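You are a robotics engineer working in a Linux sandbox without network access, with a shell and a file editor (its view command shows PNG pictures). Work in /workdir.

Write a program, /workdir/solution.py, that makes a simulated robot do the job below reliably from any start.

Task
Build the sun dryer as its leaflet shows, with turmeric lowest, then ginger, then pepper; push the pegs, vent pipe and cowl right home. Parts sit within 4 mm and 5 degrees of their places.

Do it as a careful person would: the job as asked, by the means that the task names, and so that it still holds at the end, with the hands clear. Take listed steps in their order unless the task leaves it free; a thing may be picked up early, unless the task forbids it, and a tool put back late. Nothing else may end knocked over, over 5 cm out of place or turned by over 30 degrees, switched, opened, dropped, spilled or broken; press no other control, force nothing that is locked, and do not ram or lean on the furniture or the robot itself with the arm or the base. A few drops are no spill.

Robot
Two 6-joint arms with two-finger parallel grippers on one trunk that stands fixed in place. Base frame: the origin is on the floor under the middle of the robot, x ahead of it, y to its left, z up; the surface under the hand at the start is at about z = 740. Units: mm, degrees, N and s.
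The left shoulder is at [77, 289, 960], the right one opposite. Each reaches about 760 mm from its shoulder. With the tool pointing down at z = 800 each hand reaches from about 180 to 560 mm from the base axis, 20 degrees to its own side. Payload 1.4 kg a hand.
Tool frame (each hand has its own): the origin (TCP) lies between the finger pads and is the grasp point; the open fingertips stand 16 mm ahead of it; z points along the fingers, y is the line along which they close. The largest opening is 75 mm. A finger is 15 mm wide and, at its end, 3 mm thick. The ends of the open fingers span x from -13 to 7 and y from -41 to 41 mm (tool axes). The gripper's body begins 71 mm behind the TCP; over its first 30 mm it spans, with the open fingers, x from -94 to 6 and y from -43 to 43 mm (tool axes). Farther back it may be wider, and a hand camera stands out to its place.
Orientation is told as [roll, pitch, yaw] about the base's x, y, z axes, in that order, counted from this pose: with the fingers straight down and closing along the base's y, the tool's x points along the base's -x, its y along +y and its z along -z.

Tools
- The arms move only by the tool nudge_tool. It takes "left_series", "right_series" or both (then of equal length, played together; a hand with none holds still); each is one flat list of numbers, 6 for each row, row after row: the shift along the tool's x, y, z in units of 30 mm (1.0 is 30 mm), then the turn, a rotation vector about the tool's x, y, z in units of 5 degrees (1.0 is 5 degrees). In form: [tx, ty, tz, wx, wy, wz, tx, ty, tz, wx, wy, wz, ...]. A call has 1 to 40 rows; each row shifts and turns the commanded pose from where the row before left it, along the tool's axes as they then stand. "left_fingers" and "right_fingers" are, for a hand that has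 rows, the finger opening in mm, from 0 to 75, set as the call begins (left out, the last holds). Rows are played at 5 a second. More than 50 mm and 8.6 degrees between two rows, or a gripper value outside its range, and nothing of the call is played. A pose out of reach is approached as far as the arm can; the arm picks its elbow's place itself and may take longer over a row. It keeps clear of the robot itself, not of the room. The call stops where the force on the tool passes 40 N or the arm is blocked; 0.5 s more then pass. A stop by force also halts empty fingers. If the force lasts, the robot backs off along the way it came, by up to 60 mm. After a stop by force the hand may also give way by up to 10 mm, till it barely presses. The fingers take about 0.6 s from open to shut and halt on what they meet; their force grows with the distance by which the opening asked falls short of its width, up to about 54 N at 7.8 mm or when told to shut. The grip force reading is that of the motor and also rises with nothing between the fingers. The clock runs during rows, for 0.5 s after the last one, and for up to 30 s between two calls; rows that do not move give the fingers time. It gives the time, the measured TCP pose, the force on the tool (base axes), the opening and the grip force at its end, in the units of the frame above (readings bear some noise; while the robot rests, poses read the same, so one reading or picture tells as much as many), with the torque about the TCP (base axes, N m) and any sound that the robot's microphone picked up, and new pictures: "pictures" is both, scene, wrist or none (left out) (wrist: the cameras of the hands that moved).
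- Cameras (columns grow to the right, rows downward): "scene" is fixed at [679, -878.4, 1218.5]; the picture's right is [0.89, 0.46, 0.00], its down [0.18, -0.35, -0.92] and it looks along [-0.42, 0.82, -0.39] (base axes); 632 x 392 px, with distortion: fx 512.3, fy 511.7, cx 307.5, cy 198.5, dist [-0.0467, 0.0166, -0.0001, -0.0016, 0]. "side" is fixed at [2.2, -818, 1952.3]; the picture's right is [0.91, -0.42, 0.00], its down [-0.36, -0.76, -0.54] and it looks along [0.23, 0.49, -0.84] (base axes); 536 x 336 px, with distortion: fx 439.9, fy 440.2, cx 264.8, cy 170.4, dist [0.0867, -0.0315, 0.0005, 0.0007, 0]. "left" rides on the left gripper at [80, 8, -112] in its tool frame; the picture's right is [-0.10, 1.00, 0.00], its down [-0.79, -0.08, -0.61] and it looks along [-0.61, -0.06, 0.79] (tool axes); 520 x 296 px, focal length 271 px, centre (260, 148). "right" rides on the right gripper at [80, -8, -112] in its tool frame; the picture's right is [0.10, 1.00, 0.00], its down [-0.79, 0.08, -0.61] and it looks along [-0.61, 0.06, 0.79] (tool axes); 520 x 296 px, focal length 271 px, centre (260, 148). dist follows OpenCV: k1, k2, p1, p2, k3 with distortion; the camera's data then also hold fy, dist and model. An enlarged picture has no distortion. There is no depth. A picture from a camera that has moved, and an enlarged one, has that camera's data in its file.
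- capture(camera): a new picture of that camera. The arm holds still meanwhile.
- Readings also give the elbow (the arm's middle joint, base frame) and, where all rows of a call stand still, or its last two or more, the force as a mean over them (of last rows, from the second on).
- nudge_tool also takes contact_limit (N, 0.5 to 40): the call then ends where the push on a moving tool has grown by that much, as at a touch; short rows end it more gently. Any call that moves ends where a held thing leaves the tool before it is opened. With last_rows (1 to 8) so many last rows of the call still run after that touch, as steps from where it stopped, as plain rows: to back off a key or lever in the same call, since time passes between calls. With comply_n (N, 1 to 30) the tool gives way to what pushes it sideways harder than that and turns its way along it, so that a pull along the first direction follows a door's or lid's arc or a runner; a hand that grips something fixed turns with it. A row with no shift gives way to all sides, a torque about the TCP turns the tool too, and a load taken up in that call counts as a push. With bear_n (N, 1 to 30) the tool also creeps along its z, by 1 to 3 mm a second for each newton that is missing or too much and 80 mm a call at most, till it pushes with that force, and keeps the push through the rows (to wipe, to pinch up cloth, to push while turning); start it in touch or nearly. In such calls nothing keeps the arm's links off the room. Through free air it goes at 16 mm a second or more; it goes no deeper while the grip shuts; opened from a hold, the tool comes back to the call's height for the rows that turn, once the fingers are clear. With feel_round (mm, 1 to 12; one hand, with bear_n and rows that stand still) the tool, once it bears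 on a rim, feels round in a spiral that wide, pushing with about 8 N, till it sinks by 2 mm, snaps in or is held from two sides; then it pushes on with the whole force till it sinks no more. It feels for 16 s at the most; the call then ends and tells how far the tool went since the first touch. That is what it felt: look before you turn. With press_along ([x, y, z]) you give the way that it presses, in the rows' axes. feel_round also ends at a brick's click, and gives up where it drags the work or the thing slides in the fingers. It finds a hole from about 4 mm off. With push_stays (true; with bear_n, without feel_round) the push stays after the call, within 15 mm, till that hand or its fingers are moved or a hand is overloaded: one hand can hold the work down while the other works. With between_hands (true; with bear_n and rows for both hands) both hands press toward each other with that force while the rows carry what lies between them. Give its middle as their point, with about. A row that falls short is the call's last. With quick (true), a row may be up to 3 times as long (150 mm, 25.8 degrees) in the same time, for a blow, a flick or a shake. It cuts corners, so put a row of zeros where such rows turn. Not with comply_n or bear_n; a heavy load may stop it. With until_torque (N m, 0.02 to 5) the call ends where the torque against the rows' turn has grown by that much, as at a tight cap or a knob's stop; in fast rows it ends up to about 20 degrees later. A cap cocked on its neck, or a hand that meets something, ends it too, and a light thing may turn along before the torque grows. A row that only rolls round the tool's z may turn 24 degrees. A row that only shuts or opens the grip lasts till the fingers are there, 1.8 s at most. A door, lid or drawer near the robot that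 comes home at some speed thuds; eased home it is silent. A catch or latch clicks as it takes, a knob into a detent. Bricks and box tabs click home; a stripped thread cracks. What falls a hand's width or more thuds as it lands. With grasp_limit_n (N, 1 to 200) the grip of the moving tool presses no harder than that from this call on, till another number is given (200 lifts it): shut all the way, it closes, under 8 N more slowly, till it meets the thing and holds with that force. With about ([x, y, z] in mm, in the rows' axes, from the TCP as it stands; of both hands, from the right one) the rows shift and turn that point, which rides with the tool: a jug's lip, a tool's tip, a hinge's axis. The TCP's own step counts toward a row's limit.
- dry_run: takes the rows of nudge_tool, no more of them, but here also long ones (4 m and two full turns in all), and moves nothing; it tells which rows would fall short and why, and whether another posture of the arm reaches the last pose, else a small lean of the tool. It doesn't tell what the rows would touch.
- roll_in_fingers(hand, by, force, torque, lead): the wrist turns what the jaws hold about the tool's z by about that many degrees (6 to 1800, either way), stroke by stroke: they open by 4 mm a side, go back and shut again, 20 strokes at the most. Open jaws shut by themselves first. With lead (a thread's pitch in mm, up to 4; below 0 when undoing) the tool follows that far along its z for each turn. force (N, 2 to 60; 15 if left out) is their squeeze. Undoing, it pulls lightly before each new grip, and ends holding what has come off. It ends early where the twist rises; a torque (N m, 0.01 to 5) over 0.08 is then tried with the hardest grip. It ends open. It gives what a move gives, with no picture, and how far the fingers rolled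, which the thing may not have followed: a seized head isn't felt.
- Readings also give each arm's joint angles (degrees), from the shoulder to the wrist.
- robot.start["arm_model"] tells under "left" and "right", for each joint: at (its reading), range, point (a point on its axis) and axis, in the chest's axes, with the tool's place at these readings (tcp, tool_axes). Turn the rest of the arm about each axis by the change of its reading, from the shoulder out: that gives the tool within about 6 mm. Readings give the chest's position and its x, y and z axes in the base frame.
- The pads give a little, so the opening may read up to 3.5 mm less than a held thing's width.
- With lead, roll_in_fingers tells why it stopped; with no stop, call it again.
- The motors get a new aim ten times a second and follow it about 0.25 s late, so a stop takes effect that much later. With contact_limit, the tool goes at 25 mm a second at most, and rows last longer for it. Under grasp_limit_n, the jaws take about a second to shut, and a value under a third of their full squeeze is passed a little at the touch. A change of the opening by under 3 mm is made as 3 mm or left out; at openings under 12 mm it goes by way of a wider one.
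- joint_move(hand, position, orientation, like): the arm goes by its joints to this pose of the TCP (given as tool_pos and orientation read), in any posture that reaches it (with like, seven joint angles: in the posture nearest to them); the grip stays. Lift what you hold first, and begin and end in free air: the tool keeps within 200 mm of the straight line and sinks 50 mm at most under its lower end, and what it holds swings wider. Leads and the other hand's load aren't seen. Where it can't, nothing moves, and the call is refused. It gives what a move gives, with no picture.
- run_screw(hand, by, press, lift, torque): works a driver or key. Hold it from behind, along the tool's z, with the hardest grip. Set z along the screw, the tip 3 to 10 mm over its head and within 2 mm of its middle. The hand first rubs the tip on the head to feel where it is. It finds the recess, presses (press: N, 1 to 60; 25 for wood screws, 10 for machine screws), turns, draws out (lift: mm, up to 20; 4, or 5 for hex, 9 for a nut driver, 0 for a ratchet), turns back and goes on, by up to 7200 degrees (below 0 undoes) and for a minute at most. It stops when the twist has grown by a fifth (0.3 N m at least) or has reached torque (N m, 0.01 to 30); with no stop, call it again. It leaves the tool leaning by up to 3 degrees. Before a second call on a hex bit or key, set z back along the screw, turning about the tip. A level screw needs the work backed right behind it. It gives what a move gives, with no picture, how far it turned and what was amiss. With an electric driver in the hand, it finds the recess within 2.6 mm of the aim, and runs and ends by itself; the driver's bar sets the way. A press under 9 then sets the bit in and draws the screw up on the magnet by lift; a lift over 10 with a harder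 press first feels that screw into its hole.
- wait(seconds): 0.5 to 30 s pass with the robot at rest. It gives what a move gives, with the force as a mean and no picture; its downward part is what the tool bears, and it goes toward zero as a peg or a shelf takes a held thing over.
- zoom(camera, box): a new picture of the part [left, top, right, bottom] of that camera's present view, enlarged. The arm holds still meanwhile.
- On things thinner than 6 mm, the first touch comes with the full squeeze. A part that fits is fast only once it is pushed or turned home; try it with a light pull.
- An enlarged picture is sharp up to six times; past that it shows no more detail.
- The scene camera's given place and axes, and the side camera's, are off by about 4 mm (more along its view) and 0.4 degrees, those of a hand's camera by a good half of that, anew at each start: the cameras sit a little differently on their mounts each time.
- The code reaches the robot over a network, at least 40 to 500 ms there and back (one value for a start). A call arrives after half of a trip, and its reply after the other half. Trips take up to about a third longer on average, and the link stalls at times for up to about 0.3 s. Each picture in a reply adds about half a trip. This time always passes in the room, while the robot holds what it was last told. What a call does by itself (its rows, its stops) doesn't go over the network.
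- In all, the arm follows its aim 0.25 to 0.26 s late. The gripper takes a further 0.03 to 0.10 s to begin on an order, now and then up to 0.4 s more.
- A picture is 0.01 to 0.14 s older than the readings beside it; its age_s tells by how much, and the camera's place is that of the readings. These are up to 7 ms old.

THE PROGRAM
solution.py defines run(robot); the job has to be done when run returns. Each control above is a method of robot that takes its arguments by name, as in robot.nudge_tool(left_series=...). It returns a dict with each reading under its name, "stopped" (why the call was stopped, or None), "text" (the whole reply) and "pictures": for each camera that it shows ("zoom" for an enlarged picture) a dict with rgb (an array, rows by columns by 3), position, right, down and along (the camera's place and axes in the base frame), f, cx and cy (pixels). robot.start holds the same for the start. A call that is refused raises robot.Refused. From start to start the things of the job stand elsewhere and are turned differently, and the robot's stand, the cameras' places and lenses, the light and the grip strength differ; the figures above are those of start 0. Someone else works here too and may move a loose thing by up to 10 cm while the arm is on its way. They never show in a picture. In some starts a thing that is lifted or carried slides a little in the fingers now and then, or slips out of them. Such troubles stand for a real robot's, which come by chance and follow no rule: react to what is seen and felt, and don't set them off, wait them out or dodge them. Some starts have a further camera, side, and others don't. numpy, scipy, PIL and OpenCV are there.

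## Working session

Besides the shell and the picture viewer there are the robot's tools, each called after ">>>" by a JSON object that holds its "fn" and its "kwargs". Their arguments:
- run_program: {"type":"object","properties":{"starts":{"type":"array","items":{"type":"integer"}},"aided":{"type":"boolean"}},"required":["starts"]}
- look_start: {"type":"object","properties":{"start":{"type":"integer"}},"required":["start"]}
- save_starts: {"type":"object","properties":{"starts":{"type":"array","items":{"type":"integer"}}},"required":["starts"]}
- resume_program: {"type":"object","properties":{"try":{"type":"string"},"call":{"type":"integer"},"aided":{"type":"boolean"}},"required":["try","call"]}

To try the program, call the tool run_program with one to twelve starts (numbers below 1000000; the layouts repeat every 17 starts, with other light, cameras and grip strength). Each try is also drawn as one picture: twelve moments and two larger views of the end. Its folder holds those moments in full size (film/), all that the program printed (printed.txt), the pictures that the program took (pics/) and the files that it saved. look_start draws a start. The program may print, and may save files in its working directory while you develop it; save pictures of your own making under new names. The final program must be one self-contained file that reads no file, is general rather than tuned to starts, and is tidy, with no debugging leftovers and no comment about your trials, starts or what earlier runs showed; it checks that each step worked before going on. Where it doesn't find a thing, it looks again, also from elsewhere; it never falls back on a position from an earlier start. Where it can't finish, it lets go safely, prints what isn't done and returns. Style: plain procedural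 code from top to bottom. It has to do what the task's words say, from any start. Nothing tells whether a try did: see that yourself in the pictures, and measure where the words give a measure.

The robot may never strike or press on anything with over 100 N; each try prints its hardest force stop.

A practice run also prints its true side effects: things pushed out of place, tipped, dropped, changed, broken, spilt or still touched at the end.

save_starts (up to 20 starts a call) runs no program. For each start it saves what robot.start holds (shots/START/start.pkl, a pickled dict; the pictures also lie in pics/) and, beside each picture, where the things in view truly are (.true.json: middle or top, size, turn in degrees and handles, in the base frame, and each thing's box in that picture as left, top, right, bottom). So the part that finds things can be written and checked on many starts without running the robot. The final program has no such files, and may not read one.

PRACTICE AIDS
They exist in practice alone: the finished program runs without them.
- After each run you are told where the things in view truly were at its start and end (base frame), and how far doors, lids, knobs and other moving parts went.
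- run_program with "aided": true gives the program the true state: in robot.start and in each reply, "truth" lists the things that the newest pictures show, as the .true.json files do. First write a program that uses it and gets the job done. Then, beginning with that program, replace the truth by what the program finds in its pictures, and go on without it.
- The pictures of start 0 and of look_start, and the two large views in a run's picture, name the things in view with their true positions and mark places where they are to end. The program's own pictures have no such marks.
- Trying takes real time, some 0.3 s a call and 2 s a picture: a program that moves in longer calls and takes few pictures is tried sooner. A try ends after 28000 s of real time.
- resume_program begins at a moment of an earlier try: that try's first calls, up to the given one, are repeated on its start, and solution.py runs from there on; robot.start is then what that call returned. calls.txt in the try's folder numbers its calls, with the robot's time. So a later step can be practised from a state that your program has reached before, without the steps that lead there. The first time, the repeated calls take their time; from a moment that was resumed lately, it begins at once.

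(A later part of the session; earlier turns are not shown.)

```bash
cd /workdir && cat src/10_frames.py src/20_models.py
```

```text
"""Builds the sun dryer: sides, back panel, three trays, front pane, roof, pegs, vent pipe and cowl.

Every part has a solid model whose edges are fitted to the pictures. One Kalman filter holds the poses of the
parts together with the errors of the arms and cameras, so each look also calibrates the robot. For each step the
program searches for a grasp that is reachable and clear both where the part lies and where it goes, carries it
there, looks again, puts it in by feel and checks the result.

Units are mm and degrees. Poses are 4 x 4 matrices; small errors are twists (shift in mm, turn in radians).
"""
import itertools

import cv2
import numpy as np
from scipy.sparse.csgraph import dijkstra
from scipy.spatial import ConvexHull
from scipy.spatial.transform import Rotation

cv2.setNumThreads(1)

HANDS = ('left', 'right')
OTHER = {'left': 'right', 'right': 'left'}
SIDE = {'left': 1.0, 'right': -1.0}
TABLE = 740.0
RNG = np.random.default_rng(0)
W = {}  # all that is known about the robot and the bench


# ---------------------------------------------------------------- frames

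def shift(x=0.0, y=0.0, z=0.0):
    T = np.zeros(np.broadcast(x, y, z).shape + (4, 4)) + np.eye(4)
    T[..., 0, 3], T[..., 1, 3], T[..., 2, 3] = x, y, z
    return T


def turn(axis, degrees):
    i, j = {'x': (1, 2), 'y': (2, 0), 'z': (0, 1)}[axis]
    a = np.radians(degrees)
    T = np.zeros(np.shape(a) + (4, 4)) + np.eye(4)
    T[..., i, i] = T[..., j, j] = np.cos(a)
    T[..., j, i] = np.sin(a)
    T[..., i, j] = -np.sin(a)
    return T


def inv(T):
    out = np.zeros(T.shape) + np.eye(4)
    out[..., :3, :3] = np.swapaxes(T[..., :3, :3], -1, -2)
    out[..., :3, 3:] = -out[..., :3, :3] @ T[..., :3, 3:]
    return out


def apply(T, points):
    """Points (N, 3) carried by one pose or by a stack of poses."""
    return np.atleast_2d(points) @ np.swapaxes(T[..., :3, :3], -1, -2) + T[..., None, :3, 3]


def from_twist(x):
    x = np.asarray(x, float)
    T = shift(x[..., 0], x[..., 1], x[..., 2])
    T[..., :3, :3] = Rotation.from_rotvec(x[..., 3:]).as_matrix()
    return T


def to_twist(T):
    return np.concatenate([T[..., :3, 3], Rotation.from_matrix(T[..., :3, :3]).as_rotvec()], -1)


def adjoint(T):
    A = np.zeros((6, 6))
    A[:3, :3] = A[3:, 3:] = T[:3, :3]
    A[:3, 3:] = np.cross(T[:3, 3], T[:3, :3].T).T
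    return A


def spread(mm, degrees):
    """Covariance of a twist from its standard deviations."""
    return np.diag(np.r_[np.broadcast_to(mm, 3), np.radians(np.broadcast_to(degrees, 3))] ** 2)


def apart(A, B):
    """Distance and angle between two poses."""
    x = to_twist(inv(A) @ B)
    return np.linalg.norm(x[..., :3], axis=-1), np.degrees(np.linalg.norm(x[..., 3:], axis=-1))


def heading(T):
    return np.degrees(np.arctan2(T[..., 1, 0], T[..., 0, 0]))


def between(A, B, count):
    """Poses on the straight way from A (left out) to B."""
    return A @ from_twist(np.linspace(0, 1, count + 1)[1:, None] * to_twist(inv(A) @ B))


DOWN = turn('y', 180)  # the tool with its fingers straight down


# ---------------------------------------------------------------- arms

JOINT_MIN = np.array([-100.0, -70.0, 24.0, -88.0, 8.0, -118.0])
JOINT_MAX = np.array([125.0, 110.0, 170.0, 88.0, 172.0, 118.0])
UPPER_ARM, FOREARM, ELBOW_RISE, WRIST = 264.0, 245.0, 60.0, 74.0
TOOL_REACH, TOOL_OFFSET, SHOULDER = 166.3, 44.0, 20.0
LINK_MASSES = ((1, 1.5, (0, 0, 140)), (2, 1.0, (120, 0, 55)), (3, 0.45, (60, 0, 30)))
HAND_MASSES = ((4, 0.4, (-44, 0, -150)), (5, 0.7, (-40, 0, -85)))


def nominal_mount(hand):
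    return shift(60, 300 * SIDE[hand], 960)


def link_frames(hand, q, mount):
    """Frames of the turret, upper arm, forearm, two wrist links and the tool."""
    s = SIDE[hand]
    turret = mount @ turn('z', -s * q[..., 0])
    upper = turret @ shift(SHOULDER) @ turn('y', q[..., 1])
    fore = upper @ shift(z=UPPER_ARM) @ turn('y', q[..., 2] - 90)
    pitch = fore @ shift(FOREARM, 0, ELBOW_RISE) @ turn('y', q[..., 3])
    swing = pitch @ shift(WRIST) @ turn('z', s * (q[..., 4] - 90))
    tool = swing @ turn('x', -s * q[..., 5]) @ shift(TOOL_REACH, 0, -TOOL_OFFSET) @ turn('y', 90)
    return turret, upper, fore, pitch, swing, tool


def solve_joints(hand, T, mount):
    """Joint angles for tool poses; nan where a pose is out of reach."""
    s = SIDE[hand]
    T = inv(mount) @ T
    wrist = T[..., :3, 3] - TOOL_OFFSET * T[..., :3, 0] - TOOL_REACH * T[..., :3, 2]
    azimuth = np.degrees(np.arctan2(wrist[..., 1], wrist[..., 0]))
    R = turn('z', -azimuth) @ T
    swing = np.degrees(np.arcsin(np.clip(R[..., 1, 2], -1, 1)))
    pitch = np.degrees(np.arctan2(-R[..., 2, 2], R[..., 0, 2]))
    rest = turn('z', -swing) @ turn('y', -pitch) @ R
    roll = np.degrees(np.arctan2(rest[..., 2, 1], rest[..., 1, 1]))
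    out = np.hypot(wrist[..., 0], wrist[..., 1]) - SHOULDER - WRIST * np.cos(np.radians(pitch))
    up = wrist[..., 2] + WRIST * np.sin(np.radians(pitch))
    fore = np.hypot(FOREARM, ELBOW_RISE)
    cosine = (out ** 2 + up ** 2 - UPPER_ARM ** 2 - fore ** 2) / (2 * UPPER_ARM * fore)
    bend = np.where(np.abs(cosine) <= 1, np.arccos(np.clip(cosine, -1, 1)), np.nan)
    lean = np.degrees(np.arctan2(out, up) - np.arctan2(fore * np.sin(bend), UPPER_ARM + fore * np.cos(bend)))
    elbow = np.degrees(bend + np.arctan2(ELBOW_RISE, FOREARM))
    return np.stack([-s * azimuth, lean, elbow, (pitch - lean - elbow + 270) % 360 - 180, 90 + s * swing, -s * roll], -1)


def joint_axes(hand, frames):
    """A point on each joint's axis, and the axis."""
    s = SIDE[hand]
    turret, upper, fore, pitch, swing, tool = frames
    points = np.array([T[:3, 3] for T in (turret, upper, fore, pitch, swing, swing)])
    return points, np.array([-s * turret[:3, 2], upper[:3, 1], fore[:3, 1], pitch[:3, 1], s * swing[:3, 2], -s * tool[:3, 2]])


def gravity_torques(hand, q, load):
    """Torque of the weights about each joint (N m); load is the held mass and its place in the tool."""
    frames = link_frames(hand, q, np.eye(4))
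    points, axes = joint_axes(hand, frames)
    masses = [(k, kg, apply(frames[k], at)[0]) for k, kg, at in LINK_MASSES]
    masses += [(k, kg, apply(frames[5], at)[0]) for k, kg, at in HAND_MASSES + ((5, *load),)]
    torques = np.zeros(6)
    for k, kg, at in masses:
        arm = at - points
        torques[:k + 1] += ((arm[:, 0] * axes[:, 1] - arm[:, 1] * axes[:, 0]) * kg * 9.81e-3)[:k + 1]
    return torques
# ---------------------------------------------------------------- solid models

COLOURS = {'table': (175, 175, 165), 'slate': (75, 74, 80), 'pine': (215, 172, 115), 'teak': (170, 105, 60),
           'black': (42, 42, 44), 'peg': (95, 48, 42), 'metal': (175, 175, 175), 'hole': (35, 28, 24),
           'spice': (105, 100, 90), 'robot': (50, 48, 46), 'paper': (205, 195, 180)}
MATERIALS = list(COLOURS)
LOG_COLOURS = np.log(np.array(list(COLOURS.values()), float) + 20)


def box(x0, x1, y0, y1, z0, z1):
    return np.array([(x, y, z) for x in (x0, x1) for y in (y0, y1) for z in (z0, z1)], float)


def prism(outline, low, high, axis):
    return np.array([np.insert(np.array(p, float), axis, w) for w in (low, high) for p in outline])


def lathe(*profile):
    angles = np.arange(32) * np.pi / 16
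    return np.array([(r * np.cos(a), r * np.sin(a), z) for r, z in profile for a in angles])


def mirrored(solids, axis):
    flip = np.where(np.arange(3) == axis, -1.0, 1.0)
    return solids + [(material, corners * flip) for material, corners in solids]


def make_model(solids, boxes=(), kg=0.0, turns=1):
    """solids are convex (material, corners); boxes (limits, then the radius of upright edges) serve collision checks.

    turns is the model's symmetry about z: 1, 2, or 0 for a round thing."""
    planes, owner, edges, corners = [], [], [], []
    for index, (_, points) in enumerate(solids):
        hull = ConvexHull(points)
        face = (np.abs(hull.equations[:, None] - hull.equations).max(2) < 1e-5).argmax(1)
        for triangle, own, neighbours in zip(hull.simplices + len(corners), face, face[hull.neighbors]):
            edges += [np.delete(triangle, k) for k in range(3) if own < neighbours[k]]
        planes += list(hull.equations[np.unique(face)])
        owner += [index] * len(np.unique(face))
        corners += list(points)
    corners = np.array(corners)
    middle = (corners.min(0) + corners.max(0)) / 2
    boxes = np.array([(*limits, 0)[:7] for limits in boxes], float)
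    return dict(solids=solids, planes=np.array(planes), owner=np.array(owner), edges=np.array(edges), corners=corners,
                first=np.searchsorted(owner, np.arange(len(solids))), middle=middle, kg=kg, turns=turns,
                materials=np.array([MATERIALS.index(material) for material, _ in solids]),
                radius=np.linalg.norm(corners - middle, axis=1).max(), boxes=boxes)


def base_model():
    end = ('pine', prism([(70.6, 20), (79, 20), (79, 40), (73, 40), (70.6, 36)], 72, 88.5, 0))
    slot = [('pine', prism([(88.5, 20), (98, 20), (98, 40), (90.9, 40), (88.5, 36)], -79, 79, 1)),
            ('pine', prism([(62, 20), (71.5, 20), (71.5, 36), (69.1, 40), (62, 40)], -48, 48, 1))] + mirrored([end], 1)
    return make_model([('slate', box(-119.5, 119.5, -84.5, 84.5, 0, 19.6))] + mirrored(slot, 0),
                      [(-120, 120, -85, 85, 0, 20), (62, 98, -79, 79, 20, 40), (-98, -62, -79, 79, 20, 40)], 2.0, 2)


def side_model():
    """The board lies about x = 0, with its runners toward +x."""
    solids = [('teak', box(-8, 1, -70, 70, 0, 125)), ('teak', box(1, 8, -54.2, 54.2, 0, 125)),
              ('teak', np.vstack([box(-8, 8, -18, 18, 125, 155.5), box(-5, 5, -15, 15, 159, 160)])),
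              ('hole', box(-8.05, 8.05, -4, 4, 140, 148))] + mirrored([('teak', box(1, 8, 61.8, 70, 0, 125))], 1)
    for z in RUNNERS:
        solids.append(('pine', prism([(-52, z - 5), (52, z - 5), (52, z - 3), (46, z), (-46, z), (-52, z - 3)], 8, 18, 0)))
    return make_model(solids, [(-8, 8, -70, 70, 0, 125), (-8, 8, -18, 18, 125, 160)]
                      + [(8, 18, -52, 52, z - 5, z) for z in RUNNERS], 0.21)


def panel_model(glazed):
    edge = [(75, 0), (78, 4), (78, 120), (75, 124)]
    if glazed:
        solids = mirrored([('pine', prism(edge + [(66, 124), (66, 0)], -3, 3, 1))], 0)
        solids += [('pine', box(-66, 66, -3, 3, 0, 12)), ('pine', box(-66, 66, -3, 3, 112, 124))]
    else:
        solids = [('black', prism(edge + [(-x, z) for x, z in edge], -3, 3, 1))]
    return make_model(solids, [(-78, 78, -3, 3, 0, 124)], 0.08, 2)


def tray_model():
    end = ('pine', prism([(62.5, -49), (67.5, -49), (70.5, -42), (70.5, 42), (67.5, 49), (62.5, 49)], 0, 18, 2))
    solids = mirrored([end], 0) + mirrored([('pine', box(-62.5, 62.5, 42.4, 49, 0, 18))], 1)
    boxes = [(-70.5, 70.5, -49, 49, 0, 6), (-70.5, 70.5, -49, -42.4, 0, 18), (-70.5, 70.5, 42.4, 49, 0, 18),
             (-70.5, -62.5, -49, 49, 0, 18), (62.5, 70.5, -49, 49, 0, 18)]
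    return make_model(solids + [('spice', box(-62.5, 62.5, -42.4, 42.4, 0, 3))], boxes, 0.06, 2)


def roof_model():
    end = [('teak', box(88.8, 115, -62, 62, 0, 12)), ('teak', box(62, 71.2, -62, 62, 0, 12))]
    end += mirrored([('teak', box(71.2, 88.8, 18.8, 62, 0, 12))], 1)
    solids = mirrored(end, 0) + mirrored([('teak', box(-115, 115, 62, 80, 0, 12))], 1)
    solids += [('teak', box(-22, 22, -62, 62, 0, 12)), ('metal', lathe((19, 12), (19, 28))),
               ('hole', lathe((14, 27), (14, 28.05)))]
    return make_model(solids, [(-115, 115, -80, 80, 0, 12), (-19, 19, -19, 19, 12, 28, 19)], 0.28, 2)


def peg_model():
    """The axis is x, with the tip toward +x and the underside of the head at x = 0."""
    shaft = np.vstack([box(0, 22, -3.4, 3.4, -3.4, 3.4), box(28, 29, -1.6, 1.6, -1.6, 1.6)])
    return make_model([('peg', box(-18, 0, -7, 7, -7, 7)), ('peg', shaft)],
                      [(-18, 0, -7, 7, -7, 7), (0, 29, -3.5, 3.5, -3.5, 3.5)], 0.005)


def pipe_model():
    """The axis is z, with the narrow end at z = 0."""
    return make_model([('black', lathe((14.6, 14.6), (14.6, 54))), ('black', lathe((10.2, 0), (11.7, 2), (11.7, 14.6)))],
                      [(-14.6, 14.6, -14.6, 14.6, 0, 54, 14.6)], 0.02, 0)


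def cowl_model():
    return make_model([('metal', lathe((24, 13), (24, 20.7), (2, 29))), ('metal', lathe((18.5, 0), (18.5, 13)))],
                      [(-24, 24, -24, 24, 13, 23, 24), (-18.5, 18.5, -18.5, 18.5, 0, 29, 18.5)], 0.03, 0)


def holder_model():
    solids = [('pine', box(-110, 110, -70, 70, 0, 12))]
    for x, gap in ((-85, 9), (-25, 9), (35, 4), (85, 4)):
        solids += [('pine', box(x + gap, x + gap + 8, -60, 60, 12, 32)), ('pine', box(x - gap - 8, x - gap, -60, 60, 12, 32))]
    return make_model(solids, [(-110, 110, -70, 70, 0, 32)])


def leaflet_model():
    """The foot of its face lies along y, and it leans back toward +x."""
    steps = [(30 * k, 190, -215, 215, 0, 45 * (k + 1)) for k in range(6)]
    return make_model([('paper', prism([(0, 0), (4, 0), (177, 263), (173, 265)], -210, 210, 1))], steps)


def hand_model(gap):
    g = gap / 2
    blade = np.array([(x, g + y, z) for z, front, thick in ((16, -5, 3), (-37, -45, 20), (-59, -45, 27))
                      for x in (front, 7) for y in (0, thick)], float)
    heel = prism([(-45, -37), (-93, -54), (-93, -59), (-45, -59)], g, g + 27, 1)
    return make_model(mirrored([('robot', blade), ('robot', heel)], 1) + [('robot', box(-96, 8, -50 - g / 2, 50 + g / 2, -90, -59))])


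RUNNERS = (30, 62, 94)
MODELS = {'base': base_model(), 'side': side_model(), 'back': panel_model(False), 'pane': panel_model(True),
          'tray': tray_model(), 'roof': roof_model(), 'peg': peg_model(), 'pipe': pipe_model(), 'cowl': cowl_model(),
          'holder': holder_model(), 'leaflet': leaflet_model()}
TRAYS = ('turmeric', 'ginger', 'pepper')
KIND = {'base': 'base', 'holder': 'holder', 'leaflet': 'leaflet', 'side 1': 'side', 'side 2': 'side', 'back': 'back',
        'pane': 'pane', 'turmeric': 'tray', 'ginger': 'tray', 'pepper': 'tray', 'roof': 'roof', 'peg 1': 'peg',
        'peg 2': 'peg', 'pipe': 'pipe', 'cowl': 'cowl', 'rack': 'rack'}
IN_HOLDER = {'side 1': shift(-85, 0, 12), 'side 2': shift(-25, 0, 12) @ turn('z', 180),
             'back': shift(35, 0, 12) @ turn('z', 90), 'pane': shift(85, 0, 12) @ turn('z', 90)}
MODELS['rack'] = make_model(MODELS['holder']['solids'] + [
    (material, apply(T, corners)) for name, T in IN_HOLDER.items() for material, corners in MODELS[KIND[name]]['solids']])
# How each thing can rest on the bench, the usual way first.
REST_POSES = {kind: [np.eye(4)] for kind in MODELS}
REST_POSES.update(peg=[shift(-5.5, 0, 7)],
                  pipe=[shift(27, 0, 14.6) @ turn('y', -90), np.eye(4), shift(z=54) @ turn('y', 180)])


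def model_of(name):
    return MODELS[KIND[name]]
```

```bash
cd /workdir && cat src/30_filter.py src/40_vision.py
```

```text
# ---------------------------------------------------------------- the filter

# An arm's errors: six joint offsets, the give of joints 2 to 6 (degrees per N m), and two backlash widths.
ARM_MEAN = np.array([0, 0, 0, 0, 0, 0, 0.04, 0.02, 0.31, 0.47, 0.47, 0.13, 0.12])
ARM_SPREAD = np.array([0.5, 0.5, 0.5, 3.5, 2.0, 2.0, 0.02, 0.04, 0.08, 0.15, 0.2, 0.03, 0.03])
TOOL_SLACK = spread(0.3, 0.05)


def allocate(count):
    start = len(W['x'])
    W['x'] = np.r_[W['x'], np.zeros(count)]
    W['P'] = np.pad(W['P'], (0, count))
    return slice(start, start + count)


def put(name, parent, pose, cov):
    """Starts the estimate of a frame afresh: its pose in its parent and the covariance in its own axes."""
    at = W['nodes'][name]['at'] if name in W['nodes'] else allocate(6)
    W['nodes'][name] = dict(parent=parent, pose=from_twist(to_twist(pose)), at=at)
    W['x'][at] = W['P'][at] = W['P'][:, at] = 0
    W['P'][at, at] = cov


def loosen(name, cov):
    at = W['nodes'][name]['at']
    W['P'][at, at] += cov


def level_spread(name, pose, mm, degrees):
    """Covariance, in its own axes, of a thing that may have slid and turned on a level surface."""
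    A = adjoint(pose)
    A[:3, 3:] = 0
    cov = A.T @ spread((mm, mm, 0.15), (0.08, 0.08, degrees)) @ A
    return without_spin(name, cov)


def without_spin(name, cov):
    if model_of(name)['turns'] == 0:
        cov = cov.copy()
        cov[5] = cov[:, 5] = 0
        cov[5, 5] = 1e-8
    return cov


def start_filter(start):
    W.update(x=np.zeros(0), P=np.zeros((0, 0)), nodes={}, arms={}, state={}, cameras={}, held=dict.fromkeys(HANDS),
             things=[], unseen=[], seated={}, lost={}, done=[], snaps=0, setbacks=0)
    for hand in HANDS:
        W['arms'][hand] = allocate(len(ARM_MEAN))
        W['x'][W['arms'][hand]] = ARM_MEAN
        put('mount ' + hand, None, nominal_mount(hand) @ turn('y', -0.6), np.eye(6))
        put(hand, 'arm', np.eye(4), TOOL_SLACK)
    take_readings(start)
    W.update(aim={hand: W['state'][hand]['read'] for hand in HANDS}, trail=dict.fromkeys(HANDS, np.zeros(6)))
    for camera in HANDS + ('scene',):
        picture = start['pictures'][camera]
        pose = shift(*picture['position'])
        pose[:3, :3] = Rotation.from_matrix(np.transpose([picture['right'], picture['down'], picture['along']])).as_matrix()
        if camera in HANDS:
            put('eye ' + camera, camera, inv(W['state'][camera]['read']) @ pose, np.eye(6))
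        else:
            put('eye ' + camera, None, pose, np.eye(6))
        W['cameras'][camera] = dict(f=picture['f'], cx=picture['cx'], cy=picture['cy'], size=picture['rgb'].shape[1::-1])
    forget_calibration()


def forget_calibration():
    """Keeps the estimates of the robot's errors but gives them their full uncertainty."""
    blocks = [(W['arms'][hand], np.diag(ARM_SPREAD ** 2)) for hand in HANDS]
    blocks += [(W['nodes']['mount ' + hand]['at'], spread((15, 5, 5), (0.3, 0.45, 0.05))) for hand in HANDS]
    blocks += [(W['nodes']['eye ' + camera]['at'], spread((1.5, 1.5, 2.5), 0.2) if camera in HANDS else spread((4, 4, 7), 0.4))
               for camera in W['cameras']]
    for at, cov in blocks:
        W['P'][at] = W['P'][:, at] = 0
        W['P'][at, at] = cov


def take_readings(reply):
    for hand in HANDS:
        if hand + '_tool_pos' not in reply:
            continue
        roll, pitch, yaw = reply[hand + '_orientation']
        read = shift(*reply[hand + '_tool_pos']) @ turn('z', yaw) @ turn('y', pitch) @ turn('x', roll) @ DOWN
        coarse = np.delete(reply[hand + '_joint angles'], 2)
        q = solve_joints(hand, read, nominal_mount(hand))
        if not np.abs(q - coarse).max() < 1:
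            q = coarse
        old = W['state'].get(hand, dict(q=q, play=0.0))
        set_state(hand, dict(read=read, q=q, play=turret_play(old, q), gap=reply[hand + '_finger_gap'],
                             force=np.array(reply[hand + '_ft_force'])))


def turret_play(state, q):
    """Where the first joint stands in its backlash, from -1 to 1, after a move to q."""
    return np.clip(state['play'] - (q[0] - state['q'][0]) / ARM_MEAN[11], -1, 1)


def set_state(hand, state):
    if hand in W['state'] and np.abs(state['q'] - W['state'][hand]['q']).max() > 3:
        put(hand, 'arm', np.eye(4), TOOL_SLACK)
    elif hand in W['state'] and np.abs(state['q'] - W['state'][hand]['q']).max() > 0.2:
        loosen(hand, TOOL_SLACK / 4)
    W['state'][hand] = state


def error_terms(hand, q, play):
    """The matrix that turns an arm's error figures into the errors of its six joints."""
    name = W['held'][hand]
    load = (model_of(name)['kg'], apply(W['nodes'][name]['pose'], model_of(name)['middle'])[0]) if name else (0.0, (0, 0, 0))
    torques = gravity_torques(hand, q, load)
    return np.column_stack([np.eye(6), np.diag(torques)[:, 1:], np.eye(6)[0] * play, np.tanh(torques / 0.05)])


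def true_joints(hand):
    state = W['state'][hand]
    return state['q'] + error_terms(hand, state['q'], state['play']) @ W['x'][W['arms'][hand]]


def locate(name):
    """A frame's pose, and how its twist in the world depends on the filter's state."""
    node = W['nodes'][name]
    if node['parent'] is None:
        T, J = np.eye(4), np.zeros((6, len(W['x'])))
    elif node['parent'] == 'arm':
        state = W['state'][name]
        if 'terms' not in state or state['load'] != W['held'][name]:
            state.update(terms=error_terms(name, state['q'], state['play']), load=W['held'][name])
        mount, J = locate('mount ' + name)
        frames = link_frames(name, state['q'] + state['terms'] @ W['x'][W['arms'][name]], mount)
        points, axes = joint_axes(name, frames)
        J[:, W['arms'][name]] = np.radians(np.hstack([np.cross(points, axes), axes]).T) @ state['terms']
        T = frames[5]
    else:
        T, J = locate(node['parent'])
    T = T @ node['pose'] @ from_twist(W['x'][node['at']])
    J[:, node['at']] += adjoint(T)
    return T, J


def pose(name):
    return locate(name)[0]


def relative(name, frame):
    """Pose of one frame in another, and its derivative in the former's axes."""
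    (A, JA), (B, JB) = locate(name), locate(frame)
    return inv(B) @ A, adjoint(inv(A)) @ (JA - JB)


def doubt(name, frame):
    """Largest standard deviation (mm) of the corners of a thing, as seen from another frame."""
    G = relative(name, frame)[1]
    corners = model_of(name)['corners']
    corners = box(*np.column_stack([corners.min(0), corners.max(0)]).ravel())
    moves = np.array([adjoint(shift(*-corner))[:3] @ G for corner in corners])
    return np.sqrt(np.linalg.eigvalsh(moves @ W['P'] @ np.swapaxes(moves, 1, 2)).max())


def fuse(name, frame, seen, info, pull, floor):
    """Takes in that a thing was seen at a pose in a frame; info and pull are the fit's normal equations there."""
    soften = np.linalg.inv(np.eye(6) + info @ floor)
    info, pull = soften @ info, soften @ pull
    before = W['x'].copy()
    for _ in range(3):
        expected, G = relative(name, frame)
        gain = W['P'] @ G.T @ np.linalg.inv(np.eye(6) + info @ G @ W['P'] @ G.T)
        W['x'] = before + gain @ (info @ (to_twist(inv(expected) @ seen) + G @ (W['x'] - before)) + pull)
    P = W['P'] - gain @ info @ G @ W['P']
    W['P'] = (P + P.T) / 2
# ---------------------------------------------------------------- fitting models to pictures

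LIGHT_AND_HUE = np.array([[0.33, 0.34, 0.33], [1.0, 0.0, -1.0]], np.float32).T
HAND_MODELS = {}


def make_picture(camera, data):
    """A picture without distortion, with the state of the arms when it was taken."""
    rgb = np.ascontiguousarray(data['rgb'])
    if 'dist' in data:
        K = np.array([[data['f'], 0, data['cx'] - 0.5], [0, data['fy'], data['cy'] - 0.5], [0, 0, 1]])
        square = K.copy()
        square[1, 1] = data['f']
        rgb = cv2.undistort(rgb, K, np.asarray(data['dist'], float), None, square)
    return dict(camera=camera, eye='eye ' + camera, rgb=rgb, f=data['f'], cx=data['cx'], cy=data['cy'],
                size=rgb.shape[1::-1], state=dict(W['state']))


def layer(picture, key):
    """Filtered versions of a picture; only those of the last one used are kept."""
    if W.get('layers', {}).get('of') is not picture:
        smooth = cv2.GaussianBlur(picture['rgb'].astype(np.float32), (0, 0), 0.6)
        W['layers'] = {'of': picture, 'smooth': smooth, 'log': np.log(smooth + 20)}
    layers = W['layers']
    if key not in layers:
        blurred = cv2.GaussianBlur(layers['log'] @ LIGHT_AND_HUE, (0, 0), key)
        slopes = np.dstack([cv2.Sobel(blurred, -1, 1, 0), cv2.Sobel(blurred, -1, 0, 1)]) * (key + 0.4) * 0.31
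        layers[key] = slopes
    return layers[key]


def sample(image, uv, method=cv2.INTER_LINEAR, border=cv2.BORDER_CONSTANT):
    uv = uv.astype(np.float32)
    return cv2.remap(image, uv[..., 0], uv[..., 1], method, borderMode=border)


def project(lens, points):
    return points[..., :2] / np.maximum(points[..., 2:], 1) * lens['f'] + (lens['cx'] - 0.5, lens['cy'] - 0.5)


def rays_through(lens, uv):
    return np.column_stack([(uv - (lens['cx'] - 0.5, lens['cy'] - 0.5)) / lens['f'], np.ones(len(uv))])


def within(lens, uv, margin):
    return (uv > margin).all(-1) & (uv < np.subtract(lens['size'], margin + 1)).all(-1)


def cast(solids, rays, shrink=0.0, faces=True):
    """Depth, material and normal where rays from the origin meet a list of (model, pose)."""
    depth, material, normal = np.full(len(rays), np.inf), np.zeros(len(rays), int), np.zeros((len(rays), 3))
    unit = rays / np.linalg.norm(rays, axis=1)[:, None]
    for model, T in solids:
        middle = apply(T, model['middle'])[0]
        near = np.flatnonzero(middle @ middle - np.maximum(unit @ middle, 0) ** 2 < model['radius'] ** 2)
        if not len(near):
            continue
        normals = model['planes'][:, :3] @ T[:3, :3].T
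        heights = (normals @ T[:3, 3] - model['planes'][:, 3] - shrink).astype(np.float32)
        slopes = rays[near].astype(np.float32) @ normals.T.astype(np.float32) + np.float32(1e-12)
        cuts = heights / slopes
        entries = np.where(slopes < 0, cuts, -np.inf)
        entry = np.maximum.reduceat(entries, model['first'], 1)
        entry[(entry > np.minimum.reduceat(np.where(slopes > 0, cuts, np.inf), model['first'], 1)) | (entry <= 0)] = np.inf
        solid, hit = entry.argmin(1), entry.min(1)
        first = hit < depth[near]
        depth[near[first]] = hit[first]
        if faces:
            material[near[first]] = model['materials'][solid[first]]
            normal[near[first]] = normals[np.where(model['owner'] == solid[first, None], entries[first], -np.inf).argmax(1)]
    return depth, material, normal


def stage(camera, leave_out=()):
    """All that may hide something from a camera, in the camera's frame."""
    to_camera = inv(pose('eye ' + camera))
    solids = [(model_of(name), to_camera @ pose(name)) for name in W['things'] if name not in leave_out]
    solids.append((SLAB_MODEL, to_camera))
    balls = []
    for hand in HANDS:
        gap = round(W['state'][hand]['gap'])
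        if gap not in HAND_MODELS:
            HAND_MODELS[gap] = hand_model(gap)
        solids.append((HAND_MODELS[gap], to_camera @ pose(hand)))
        if hand != camera:
            centres, radii = arm_balls(hand, true_joints(hand))
            balls.append(np.column_stack([apply(to_camera, centres), radii]))
    return dict(solids=solids, balls=np.vstack(balls), up=to_camera[:3, 2], to_camera=to_camera)


def behind_balls(points, balls):
    distance = np.linalg.norm(points, axis=1)
    along = np.clip(points @ balls[:, :3].T / distance[:, None], 0, distance[:, None])
    return ((balls[:, :3] ** 2).sum(1) - 2 * along * (points @ balls[:, :3].T) / distance[:, None] + along ** 2
            < balls[:, 3] ** 2).any(1)


def in_sight(points, solids, balls):
    depth = cast(solids, points / points[:, 2:], 0.04, False)[0]
    return (depth > points[:, 2] - 0.02) & ~behind_balls(points, balls)


def subset(samples, keep):
    return {key: values[keep] for key, values in samples.items()}


def edge_samples(lens, model, T, scene, count=450):
    """Points along those edges of a model that should show, with the step in colour expected across them."""
    corners = apply(T, model['corners'])
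    edges = model['edges'][(corners[model['edges'], 2] > 15).all(1)]
    a, b = project(lens, corners[edges[:, 0]]), project(lens, corners[edges[:, 1]])
    length = np.linalg.norm(b - a, axis=1)
    pitch = np.clip(np.minimum(length, 500).sum() / count / 3, 2.5, 9)
    number = np.where(length > 1, np.clip(np.round(length / pitch), 1, 150), 0).astype(int)
    edge = np.repeat(np.arange(len(edges)), number)
    part = ((np.arange(len(edge)) - np.repeat(np.cumsum(number) - number, number) + 0.5) / number[edge])[:, None]
    points = model['corners'][edges[edge, 0]] * (1 - part) + model['corners'][edges[edge, 1]] * part
    direction = (b - a)[edge] / length[edge, None]
    samples = dict(point=points, uv=project(lens, apply(T, points)), normal=direction[:, ::-1] * (-1, 1),
                   weight=np.minimum(length[edge] / number[edge] / min(pitch, 4), 1))
    samples = subset(samples, within(lens, samples['uv'], 3))
    solids = scene['solids'] + [(model, T)]
    samples = subset(samples, in_sight(apply(T, samples['point']), solids, scene['balls']))
    sides = []
    for offset in (-0.8, 0.8):
        rays = rays_through(lens, samples['uv'] + offset * samples['normal'])
        depth, material, normal = cast(solids, rays)
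        normal[np.isinf(depth)] = scene['up']
        light = 0.55 + 0.45 * np.maximum(normal @ scene['up'], -0.2)
        sides.append((rays * np.minimum(depth, 1e4)[:, None], material, normal, LOG_COLOURS[material] + np.log(light)[:, None]))
    (point0, material0, normal0, colour0), (point1, material1, normal1, colour1) = sides
    samples['step'] = colour1 - colour0
    gap = np.abs(((point1 - point0) * normal0).sum(1))
    samples['worth'] = samples['weight'] * np.clip(np.linalg.norm(samples['step'], axis=1), 0.1, 0.6) / 0.6
    return subset(samples, (material0 != material1) | ((normal0 * normal1).sum(1) < 0.9) | (gap > 4))


def sample_slopes(lens, samples, T):
    """How far each sample moves across its edge (px) for a twist of the model."""
    points, normal = apply(T, samples['point']), samples['normal']
    g = lens['f'] / points[:, 2:] * np.column_stack([normal, -(normal * points[:, :2]).sum(1) / points[:, 2]]) @ T[:3, :3]
    return np.hstack([g, np.cross(samples['point'], g)])


def nearby_edges(picture, samples, reach):
    """For each sample, the offsets of the picture's edges across it and how well each suits the expected step."""
    offsets = np.arange(-reach - 1, reach + 1.01, 0.5)
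    across = samples['uv'][:, None] + offsets[:, None] * samples['normal'][:, None]
    along = (samples['normal'][:, ::-1] * (1, -1))[:, None]
    colours = sum(sample(layer(picture, 'smooth'), across + k * along, cv2.INTER_CUBIC, cv2.BORDER_REPLICATE)
                  for k in (-1.3, 0, 1.3)) / 3
    steps = colours[:, 2:] - colours[:, :-2]
    size = np.linalg.norm(steps, axis=2)
    before, here, after = size[:, :-2], size[:, 1:-1], size[:, 2:]
    place = offsets[2:-2] + 0.25 * (before - after) / np.minimum(before - 2 * here + after, -1e-6)
    steps = (steps / (colours[:, 1:-1] + 20))[:, 1:-1]
    strength, expected = np.linalg.norm(steps, axis=2), np.linalg.norm(samples['step'], axis=1)[:, None]
    likeness = (steps * samples['step'][:, None]).sum(2) / (strength * expected + 1e-6)
    sure = np.clip(expected / 0.5, 0, 1)
    suits = strength ** 2 / (strength ** 2 + (0.03 + 0.06 * sure) ** 2) * (1 - 0.85 * sure * (1 - np.clip(0.3 + likeness, 0, 1)))
    suits *= (here > before) & (here >= after)
    best = np.argsort(-suits, 1)[:, :4]
    return np.take_along_axis(place, best, 1), np.take_along_axis(suits, best, 1)


def agreement(picture, samples, poses, blur):
    """How well the picture's slopes, blurred, agree with the samples, for each of many poses."""
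    slopes = sample(layer(picture, blur), project(picture, apply(poses, samples['point'])))
    expected = samples['step'] @ LIGHT_AND_HUE
    expected /= np.linalg.norm(expected, axis=1)[:, None] + 0.1
    expected = np.hstack([expected * samples['normal'][:, :1], expected * samples['normal'][:, 1:]]).astype(np.float32)
    return np.tanh(np.einsum('hnc,nc->hn', slopes, expected) / 0.3) @ samples['worth'] / samples['worth'].sum()


def search_poses(picture, samples, T, cov):
    """A few poses within the covariance that suit the picture, found from coarse to fine."""
    samples = subset(samples, RNG.permutation(len(samples['uv']))[:200])
    J = sample_slopes(picture, samples, T)
    metric, info = J.T @ J / len(J), np.linalg.inv(cov)
    width = np.sqrt(np.trace(metric @ cov))
    tries = RNG.standard_normal((int(np.clip(60 * width, 300, 1500)), 6)) @ np.linalg.cholesky(cov).T
    tries[0] = 0
    for blur in [b for b in (8, 8, 5, 5, 3, 3, 2, 2, 1.2, 1.2) if b < max(0.6 * width, 1.3)]:
        score = agreement(picture, samples, T @ from_twist(tries), blur) - 0.004 * ((tries @ info) * tries).sum(1)
        tries, best = tries[np.argsort(-score)[:200]], []
        while len(tries) and len(best) < 15:
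            best.append(tries[0])
            tries = tries[(((tries - best[-1]) @ metric) * (tries - best[-1])).sum(1) > blur ** 2 / 2]
        best = np.array(best)
        steps = RNG.standard_normal((300, 6)) @ np.linalg.cholesky(np.linalg.inv(info + 4 * metric / blur ** 2)).T
        tries = np.vstack([best, best[(len(best) * RNG.random(300) ** 2).astype(int)] + steps])
    return T @ from_twist(best[:2])


def refine(picture, samples, T, expected, cov, widths):
    """Moves a pose until its edges lie on the picture's. Gives the pose, the share that matches and the normal equations."""
    samples = dict(samples, uv=project(picture, apply(T, samples['point'])))
    place, suits = nearby_edges(picture, samples, int(2 * widths[0] + 1))
    J, prior, x = sample_slopes(picture, samples, T), np.linalg.inv(cov), np.zeros(6)
    home = prior @ to_twist(inv(T) @ expected)
    for width in widths:
        share = suits * np.exp(-0.5 * ((place - (J @ x)[:, None]) / width) ** 2)
        total = share.sum(1)
        weight = samples['weight'] * total / (total + 0.15) / max(width, 1.0) ** 2
        info, pull = (J.T * weight) @ J, J.T @ (weight * (share * place).sum(1) / (total + 1e-12))
        x = np.linalg.solve(info + prior, pull + home)
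    match = np.minimum(share.max(1) / 0.5, 1) @ samples['worth'] / samples['worth'].sum()
    return dict(pose=T @ from_twist(x), match=match, info=info, pull=pull - info @ x, worth=samples['worth'].sum())


def fit_model(picture, model, T, cov, scene, least=12):
    """The best fit of a model near a pose in the camera, or None where too little of it shows."""
    samples = edge_samples(picture, model, T, scene)
    if samples['worth'].sum() < least:
        return None
    J = sample_slopes(picture, samples, T)
    width = np.sqrt(np.trace(J.T @ J @ cov) / len(J))
    starts = [T] + (list(search_poses(picture, samples, T, cov)) if width > 1.5 else [])
    fits = [refine(picture, samples, start, T, cov, (1.6, 1.4, 1.2, 1.0, 0.9, 0.8)) for start in starts]
    fit = max(fits, key=lambda f: f['match'])
    if np.abs(J @ to_twist(inv(T) @ fit['pose'])).max() > 2.5:
        samples = edge_samples(picture, model, fit['pose'], scene)
        if samples['worth'].sum() < least:
            return None
    return dict(refine(picture, samples, fit['pose'], T, cov, (1.0, 0.8, 0.7, 0.7, 0.7)), width=width)


def fit_thing(picture, name, least=12):
    T, G = relative(name, picture['eye'])
    cov = G @ W['P'] @ G.T + without_spin(name, spread(0.25, 0.05))
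    return fit_model(picture, model_of(name), T, cov, stage(picture['camera'], [name]), least)


def accept(picture, name, fit):
    """Hands a fit to the filter, allowing for the errors of the model itself."""
    T = fit['pose']
    sight = T[:3, :3].T @ T[:3, 3]
    floor = spread(0.15, 0.07)
    floor[:3, :3] += np.outer(sight, sight) * (0.15 / model_of(name)['radius']) ** 2
    fuse(name, picture['eye'], T, fit['info'], fit['pull'], floor)
```

```bash
cd /workdir && cat src/45_looking.py src/60_plan.py
```

```text
# ---------------------------------------------------------------- looking

GOOD_MATCH = 0.62


def outline(name):
    corners = model_of(name)['corners']
    return apply(pose(name), box(*np.column_stack([corners.min(0), corners.max(0)]).ravel()))


def snapshot(camera, points=None):
    """A new picture; with points in the world, enlarged to the part that shows them. None if they are out of view."""
    lens = W['cameras'][camera]
    size = np.array(lens['size'], float)
    if points is not None:
        uv = project(lens, apply(inv(pose('eye ' + camera)), points))
        low, high = np.clip(uv.min(0) - 6, 0, size), np.clip(uv.max(0) + 6, 0, size)
        if (high - low).min() < 10:
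            return None
        part = size * max(((high - low) / size).max(), 1 / 6)
        if part[0] < 0.85 * size[0]:
            corner = np.clip((low + high - part) / 2, 0, size - part)
            reply = control('zoom', camera=camera, box=np.round(np.r_[corner, corner + part]).astype(int).tolist())
            return make_picture(camera, reply['pictures']['zoom'])
    return make_picture(camera, control('capture', camera=camera)['pictures'][camera])


def study(picture, names):
    """Fits things to a picture, the best known first. Gives the match of each that should show."""
    matches = {}
    note_picture(picture, names)  # DEV
    for name in sorted(names, key=lambda name: doubt(name, picture['eye'])) if picture else ():
        fit = fit_thing(picture, name)
        if fit:
            matches[name] = fit['match']
            note_fit(picture, name, fit)  # DEV
            if fit['match'] > GOOD_MATCH:
                accept(picture, name, fit)
    return matches


def study_together(pictures, name, spreads):
    """Fits one thing to several pictures. It tries each picture first, and each added covariance, till all fit well."""
    before, results = (W['x'], W['P']), []
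    for (k, cov), first in itertools.product(enumerate(spreads), range(len(pictures))):
        W['x'], W['P'] = before[0].copy(), before[1].copy()
        loosen(name, cov)
        matches = [m for picture in pictures[first:] + pictures[:first] for m in study(picture, [name]).values()]
        results.append((np.sum(matches) - 0.06 * k, matches, W['x'], W['P']))
        if min(matches, default=1) > 0.75:
            break
    _, matches, W['x'], W['P'] = max(results, key=lambda result: result[0], default=(0, [], *before))
    return matches


def share_seen(camera, points, leave_out):
    scene = stage(camera, leave_out)
    points = apply(scene['to_camera'], points)
    shown = (points[:, 2] > 20) & within(W['cameras'][camera], project(W['cameras'][camera], points), 5)
    return in_sight(points[shown], scene['solids'], scene['balls']).sum() / len(points)


def find_view(hand, points, leave_out, distances):
    """Joint angles from which a hand's camera sees many of the points, or None."""
    eye, count, state = W['nodes']['eye ' + hand]['pose'], 600, W['state'][hand]
    T = (turn('z', RNG.uniform(0, 360, count)) @ turn('y', RNG.uniform(0, 70, count))
         @ turn('z', RNG.uniform(0, 360, count)) @ DOWN @ eye)
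    distance = RNG.uniform(*distances, count)
    T[:, :3, 3] = points.mean(0) - distance[:, None] * (T[:, :3, :3] @ (0, -0.26, 0.97))
    q = joints_for(hand, T @ inv(eye))
    usable = (joint_room(hand, q) > 4) & (clearance(hand, q, gripper_balls(state['gap']), obstacles(hand)) > 28)
    effort = distance / 1500 + np.linalg.norm((q - true_joints(hand)) * JOINT_WEIGHTS, axis=1) / 1500
    errors, scores = true_joints(hand) - state['q'], {}
    for k in np.flatnonzero(usable)[:25]:
        W['state'][hand] = dict(q=q[k] - errors, play=0.0, gap=state['gap'])
        scores[k] = share_seen(hand, points, leave_out) - effort[k]
    W['state'][hand] = state
    return q[max(scores, key=scores.get)] if scores else None
# ---------------------------------------------------------------- clearance

SLAB = (-90, 157, -425, 425, 783, 850)  # the shelf that the arms stand on
SLAB_MODEL = make_model([('robot', box(*SLAB))], [SLAB])
ROOM = [SLAB + (0,), (-200, 1000, -1500, 1500, 0, TABLE, 0), (850, 1000, -1500, 1500, 0, 2000, 0)]
ARM_BALLS = ((0, [(0, 0, -70, 50), (10, 0, -10, 55)]),
             (1, [(0, 0, z, 38) for z in (60, 110, 160, 210)] + [(0, 0, 264, 52)]),
             (2, [(x, 0, 60, 38) for x in (30, 75, 120, 165, 205)] + [(245, 0, 60, 46)]),
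             (3, [(35, 0, 40, 40), (74, 0, 40, 44)]),
             (5, [(-44, 0, -170, 38), (-44, 0, -135, 34), (-44, 0, -105, 36), (-76, 0, -100, 20), (86, 0, -122, 27)]
              + [(x, 0, -123, 15) for x in (-5, 13, 31, 49, 67)]))
PARK = np.array([-35.0, -10, 85, 70, 90, 0])
TRAVEL_ROOM = 16.0
JOINT_WEIGHTS = np.array([1, 1, 1, 0.6, 0.5, 0.35])


def arm_balls(hand, q):
    """Centres and radii of the balls that stand for an arm, down to its gripper's body."""
    frames = link_frames(hand, q, pose('mount ' + hand))
    centres = [apply(frames[link], np.array(balls)[:, :3]) for link, balls in ARM_BALLS]
    return np.concatenate(centres, -2), np.array([ball[3] for _, balls in ARM_BALLS for ball in balls], float)


def gripper_balls(gap):
    """Balls (x, y, z, radius) that stand for the fingers and their guide, in the tool's frame."""
    balls = [(-60, 13, -52, 13), (-83, 13, -60, 12)]
    for z in (14.5, 10, 4, -3, -11, -20, -31, -47):
        front, radius = np.interp(z, (-37, 16), (-45, -5)), np.interp(z, (-59, -37, 16), (27, 20, 3)) / 2
        balls += [(x, radius, z, radius) for x in np.linspace(front + radius, 7 - radius, 3)]
    balls = np.array(balls) + (0, gap / 2, 0, 0)
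    guide = [(x, y, -76, 19) for x in (-80, -56, -32, -8) for y in (12, 34 + gap / 4)]
    balls = np.vstack([balls, guide])
    return np.vstack([balls, balls * (1, -1, 1, 1)])


def load_balls(name, T):
    """Small balls over the outline of a thing that has the pose T."""
    points = []
    for limits in model_of(name)['boxes']:
        low, high, inset = limits[0:6:2] + 3, limits[1:6:2] - 3, 0.2 * limits[6] * np.array([1, 1, 0])
        points += itertools.product(*[np.linspace(a, b, int(np.ceil(max(b - a - 5, 0) / 26)) + 1)
                                      for a, b in zip(low + inset, high - inset)])
    return np.column_stack([apply(T, points), np.full(len(points), 3.0)])


def thing_boxes(name, T):
    return [(T, limits, 0.0) for limits in model_of(name)['boxes']]


def obstacles(hand, leave_out=(), other_arm=True):
    """What a hand must keep clear of, as (frame, limits, padding)."""
    found = [(np.eye(4), np.array(limits, float), 0.0) for limits in ROOM + W['unseen']]
    for name in W['things']:
        if name not in leave_out:
            found += thing_boxes(name, pose(name))
    other = OTHER[hand]
    q = true_joints(other) if other_arm else PARK
    centres, radii = arm_balls(other, q)
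    found += [(shift(*centre), np.zeros(7), radius + 15) for centre, radius in zip(centres, radii)]
    tool = link_frames(other, q, pose('mount ' + other))[5]
    return found + [(tool, np.array([-90, 5, -55, 55, -90, 10, 0.0]), 15.0)]


def gaps_to(centres, radii, boxes):
    """For each set of balls (N, K, 3), the least distance to the boxes, up to 40 mm."""
    least = np.full(len(centres), 40.0)
    if not len(centres):
        return least
    centres = centres.astype(np.float32)
    low, high = centres.min(0) - radii[:, None] - 40, centres.max(0) + radii[:, None] + 40
    for T, limits, padding in boxes:
        half = (limits[1:6:2] - limits[0:6:2]) / 2
        middle, extent = apply(T, limits[0:6:2] + half)[0], np.abs(T[:3, :3]) @ half + padding
        near = ((low < middle + extent) & (high > middle - extent)).all(1)
        if near.any():
            beyond = np.abs((centres[:, near] - middle.astype(np.float32)) @ T[:3, :3].astype(np.float32))
            beyond = np.maximum(beyond - (half - limits[6] * np.array([1, 1, 0])).astype(np.float32), 0)
            across = np.maximum(np.hypot(beyond[..., 0], beyond[..., 1]) - limits[6], 0)
            least = np.minimum(least, (np.hypot(across, beyond[..., 2]) - radii[near]).min(1) - padding)
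    return least


def joints_for(hand, T):
    return solve_joints(hand, T, pose('mount ' + hand))


def tool_at(hand, q):
    return link_frames(hand, q, pose('mount ' + hand))[5]


def joint_room(hand, q):
    """Degrees to the nearest joint limit; negative out of reach."""
    both = np.stack([q, q - W['x'][W['arms'][hand]][:6]])
    return np.nan_to_num(np.minimum(both - JOINT_MIN, JOINT_MAX - both).min(-1).min(0), nan=-99)


def clearance(hand, q, balls, boxes):
    """Least distance (mm) of an arm, with the given balls on its tool, from the boxes and from itself."""
    result = np.full(len(q), -99.0)
    reached = np.flatnonzero(joint_room(hand, q) > 0)
    for part in np.array_split(reached, len(reached) // 400 + 1):
        arm, radii = arm_balls(hand, q[part])
        centres = np.concatenate([arm, apply(tool_at(hand, q[part]), balls[:, :3])], 1)
        radii = np.r_[radii + 3, balls[:, 3]]
        outer = np.r_[19, np.arange(25, len(radii), 5)]
        own = np.linalg.norm(centres[:, outer, None] - arm[:, None, :12], axis=-1) - radii[outer, None] - radii[:12]
        result[part] = np.minimum(gaps_to(centres[:, 2:], radii[2:], boxes), own.min((1, 2), initial=40))
    return result


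# ---------------------------------------------------------------- paths

def leg_is_free(hand, a, b, ends, balls, boxes, upright):
    """Whether the straight way in joint space is clear; near the path's ends less room is asked for."""
    q = np.linspace(a, b, int(np.linalg.norm((b - a) * JOINT_WEIGHTS) / 1.2) + 3)
    tool = tool_at(hand, q)
    if upright is not None and (tool[:, 2, :3] @ upright).min() < np.cos(np.radians(9)):
        return False
    need = np.min([room - 0.7 + 0.12 * np.linalg.norm(tool[:, :3, 3] - at, axis=1) for at, room in ends], 0)
    most = min(TRAVEL_ROOM, 4 + 0.06 * np.linalg.norm(ends[0][0] - ends[1][0]))
    return (clearance(hand, q, balls, boxes) > np.minimum(need, most)).all()


def sample_stops(hand, start, goal, upright, count, wide):
    """Joint angles for possible stops on the way: above and behind both ends, and scattered between them."""
    ends = tool_at(hand, np.array([start, goal]))
    raised = (shift(z=np.array([15, 30, 50, 75, 100, 130, 160.0]))[:, None] @ ends).reshape(-1, 4, 4)
    backed = (ends @ shift(z=-np.array([20, 40, 70.0]))[:, None]).reshape(-1, 4, 4)
    T = tool_at(hand, start + (goal - start) * np.clip(RNG.uniform(-0.4, 1.4, (count, 1)), 0, 1))
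    size = wide * RNG.uniform(0.2, 1, (count, 1))
    if upright is None:
        lean = RNG.normal(0, 0.3, (count, 3)) * size
    else:
        lean = np.cross(T[:, :3, :3] @ upright, (0, 0, 1))
    T[:, :3, :3] = (turn('z', RNG.normal(0, 25, count) * size[:, 0])[:, :3, :3] @ Rotation.from_rotvec(lean).as_matrix()
                    @ T[:, :3, :3])
    T[:, :3, 3] += np.column_stack([RNG.normal(0, 70, (count, 2)), RNG.uniform(-20, 220, count)]) * size
    return joints_for(hand, np.concatenate([raised, backed, T]))


def find_path(hand, start, goal, balls, boxes, upright=None):
    """Joint angles of the stops of a clear way, or None. upright is a tool direction that has to stay up."""
    rooms = clearance(hand, np.array([start, goal]), balls, boxes)
    ends = list(zip(tool_at(hand, np.array([start, goal]))[:, :3, 3], rooms))
    if leg_is_free(hand, start, goal, ends, balls, boxes, upright):
        return [start, goal]
    for count, wide in ((120, 1.0), (300, 1.0), (400, 1.6)):
        stops = sample_stops(hand, start, goal, upright, count, wide)
        room = clearance(hand, stops, balls, boxes)
        keep = (room > TRAVEL_ROOM + 6) | ((np.arange(len(stops)) < 20) & (room > rooms.min() - 1))
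        stops = np.vstack([start, goal, stops[keep & (joint_room(hand, stops) > 1)][:130]])
        lengths = np.linalg.norm((stops[:, None] - stops) * JOINT_WEIGHTS, axis=2) + 12
        lengths[0, 1] = lengths[1, 0] = np.inf
        free, failures = set(), np.zeros(len(stops))
        for _ in range(120):
            total, before = dijkstra(lengths + 3 * (failures[:, None] + failures), indices=1, return_predecessors=True)
            if np.isinf(total[0]):
                break
            route = [0]
            while route[-1] != 1:
                route.append(before[route[-1]])
            for a, b in zip(route, route[1:]):
                if (a, b) not in free and not leg_is_free(hand, stops[a], stops[b], ends, balls, boxes, upright):
                    lengths[a, b] = lengths[b, a] = np.inf
                    failures[[a, b]] += 1
                    break
                free.add((a, b))
            else:
                return list(stops[route])
    return None


# ---------------------------------------------------------------- grasps

def grasp_table(points, across, tilts, width, play, bite=10):
    """Tool poses on a thing: the fingers close along its axis `across`, lean about it and reach `bite` past a point.

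    Each point comes with a cost; play is the room beside each open finger."""
    poses, costs = [], []
    for (x, y, z, cost), tilt, flip in itertools.product(points, tilts, (0, 180)):
        poses.append(shift(x, y, z) @ turn('z', 90 * (across == 'x')) @ turn('y', tilt) @ turn('z', flip) @ DOWN
                     @ shift(z=bite - 16))
        costs.append(cost + abs(tilt) / 30)
    return dict(poses=np.array(poses), costs=np.array(costs), widths=np.full(len(poses), width),
                openings=np.full(len(poses), width + 2 * play))


def join_grasps(*tables):
    return {key: np.concatenate([table[key] for table in tables]) for key in tables[0]}


SPINS = turn('z', np.arange(0, 360, 15.0))
PANEL_GRASPS = grasp_table([(x, 0, 124 - depth, abs(x) / 10 + cost) for x in (-54, -36, -18, 0, 18, 36, 54)
                            for depth, cost in ((26, 0), (16, 1.5), (8, 3), (4, 5), (0, 8))], 'y', range(-84, 85, 6), 6, 4)
GRASPS = {
    'side': join_grasps(
        grasp_table([(0, y, z, abs(y) / 8 + (z - 122) / 6) for y in (-8, 0, 8) for z in (122, 134, 146)]
                    + [(0, -40, 113, 8), (0, 40, 113, 8)], 'x', range(-90, 91, 5), 16, 7),
        grasp_table([(0, 0, 140, 8), (0, 0, 146, 10)], 'y', range(-65, 66, 5), 36, 7, 6)),
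    'back': PANEL_GRASPS, 'pane': PANEL_GRASPS,
    'tray': grasp_table([(x, -45.7, z, abs(x) / 15 + (z - 12) / 2) for x in range(-48, 49, 12) for z in (12, 14)],
                        'y', range(-48, 49, 6), 6.6, 4, 4),
    'roof': grasp_table([(0, 0, z, z - 20) for z in (20, 22, 24)], 'y', range(0, 46, 5), 38, 7, 6),
    'peg': grasp_table([(x, 0, z, z + (-10 - x) / 3) for x in (-10, -13) for z in (0, 1.5, 3)],
                       'y', range(-60, 61, 5), 14, 6, 4.5),
    'pipe': grasp_table([(0, 0, z, abs(z - 40) / 4) for z in (34, 40, 45)], 'y', range(0, 91, 5), 29.2, 7, 7),
    'cowl': grasp_table([(0, 0, 17, 0)], 'y', range(0, 66, 5), 48, 7, 8)}
GRASPS['roof'] = join_grasps(*[dict(GRASPS['roof'], poses=spin @ GRASPS['roof']['poses']) for spin in SPINS[:12]])
ALIKE = {'side': np.eye(4)[None], 'back': SPINS[::12], 'pane': SPINS[::12], 'tray': SPINS[::12], 'roof': SPINS[::12],
         'peg': turn('x', np.arange(0, 360, 90.0)), 'pipe': SPINS, 'cowl': SPINS}  # turns that leave a part as it was
```

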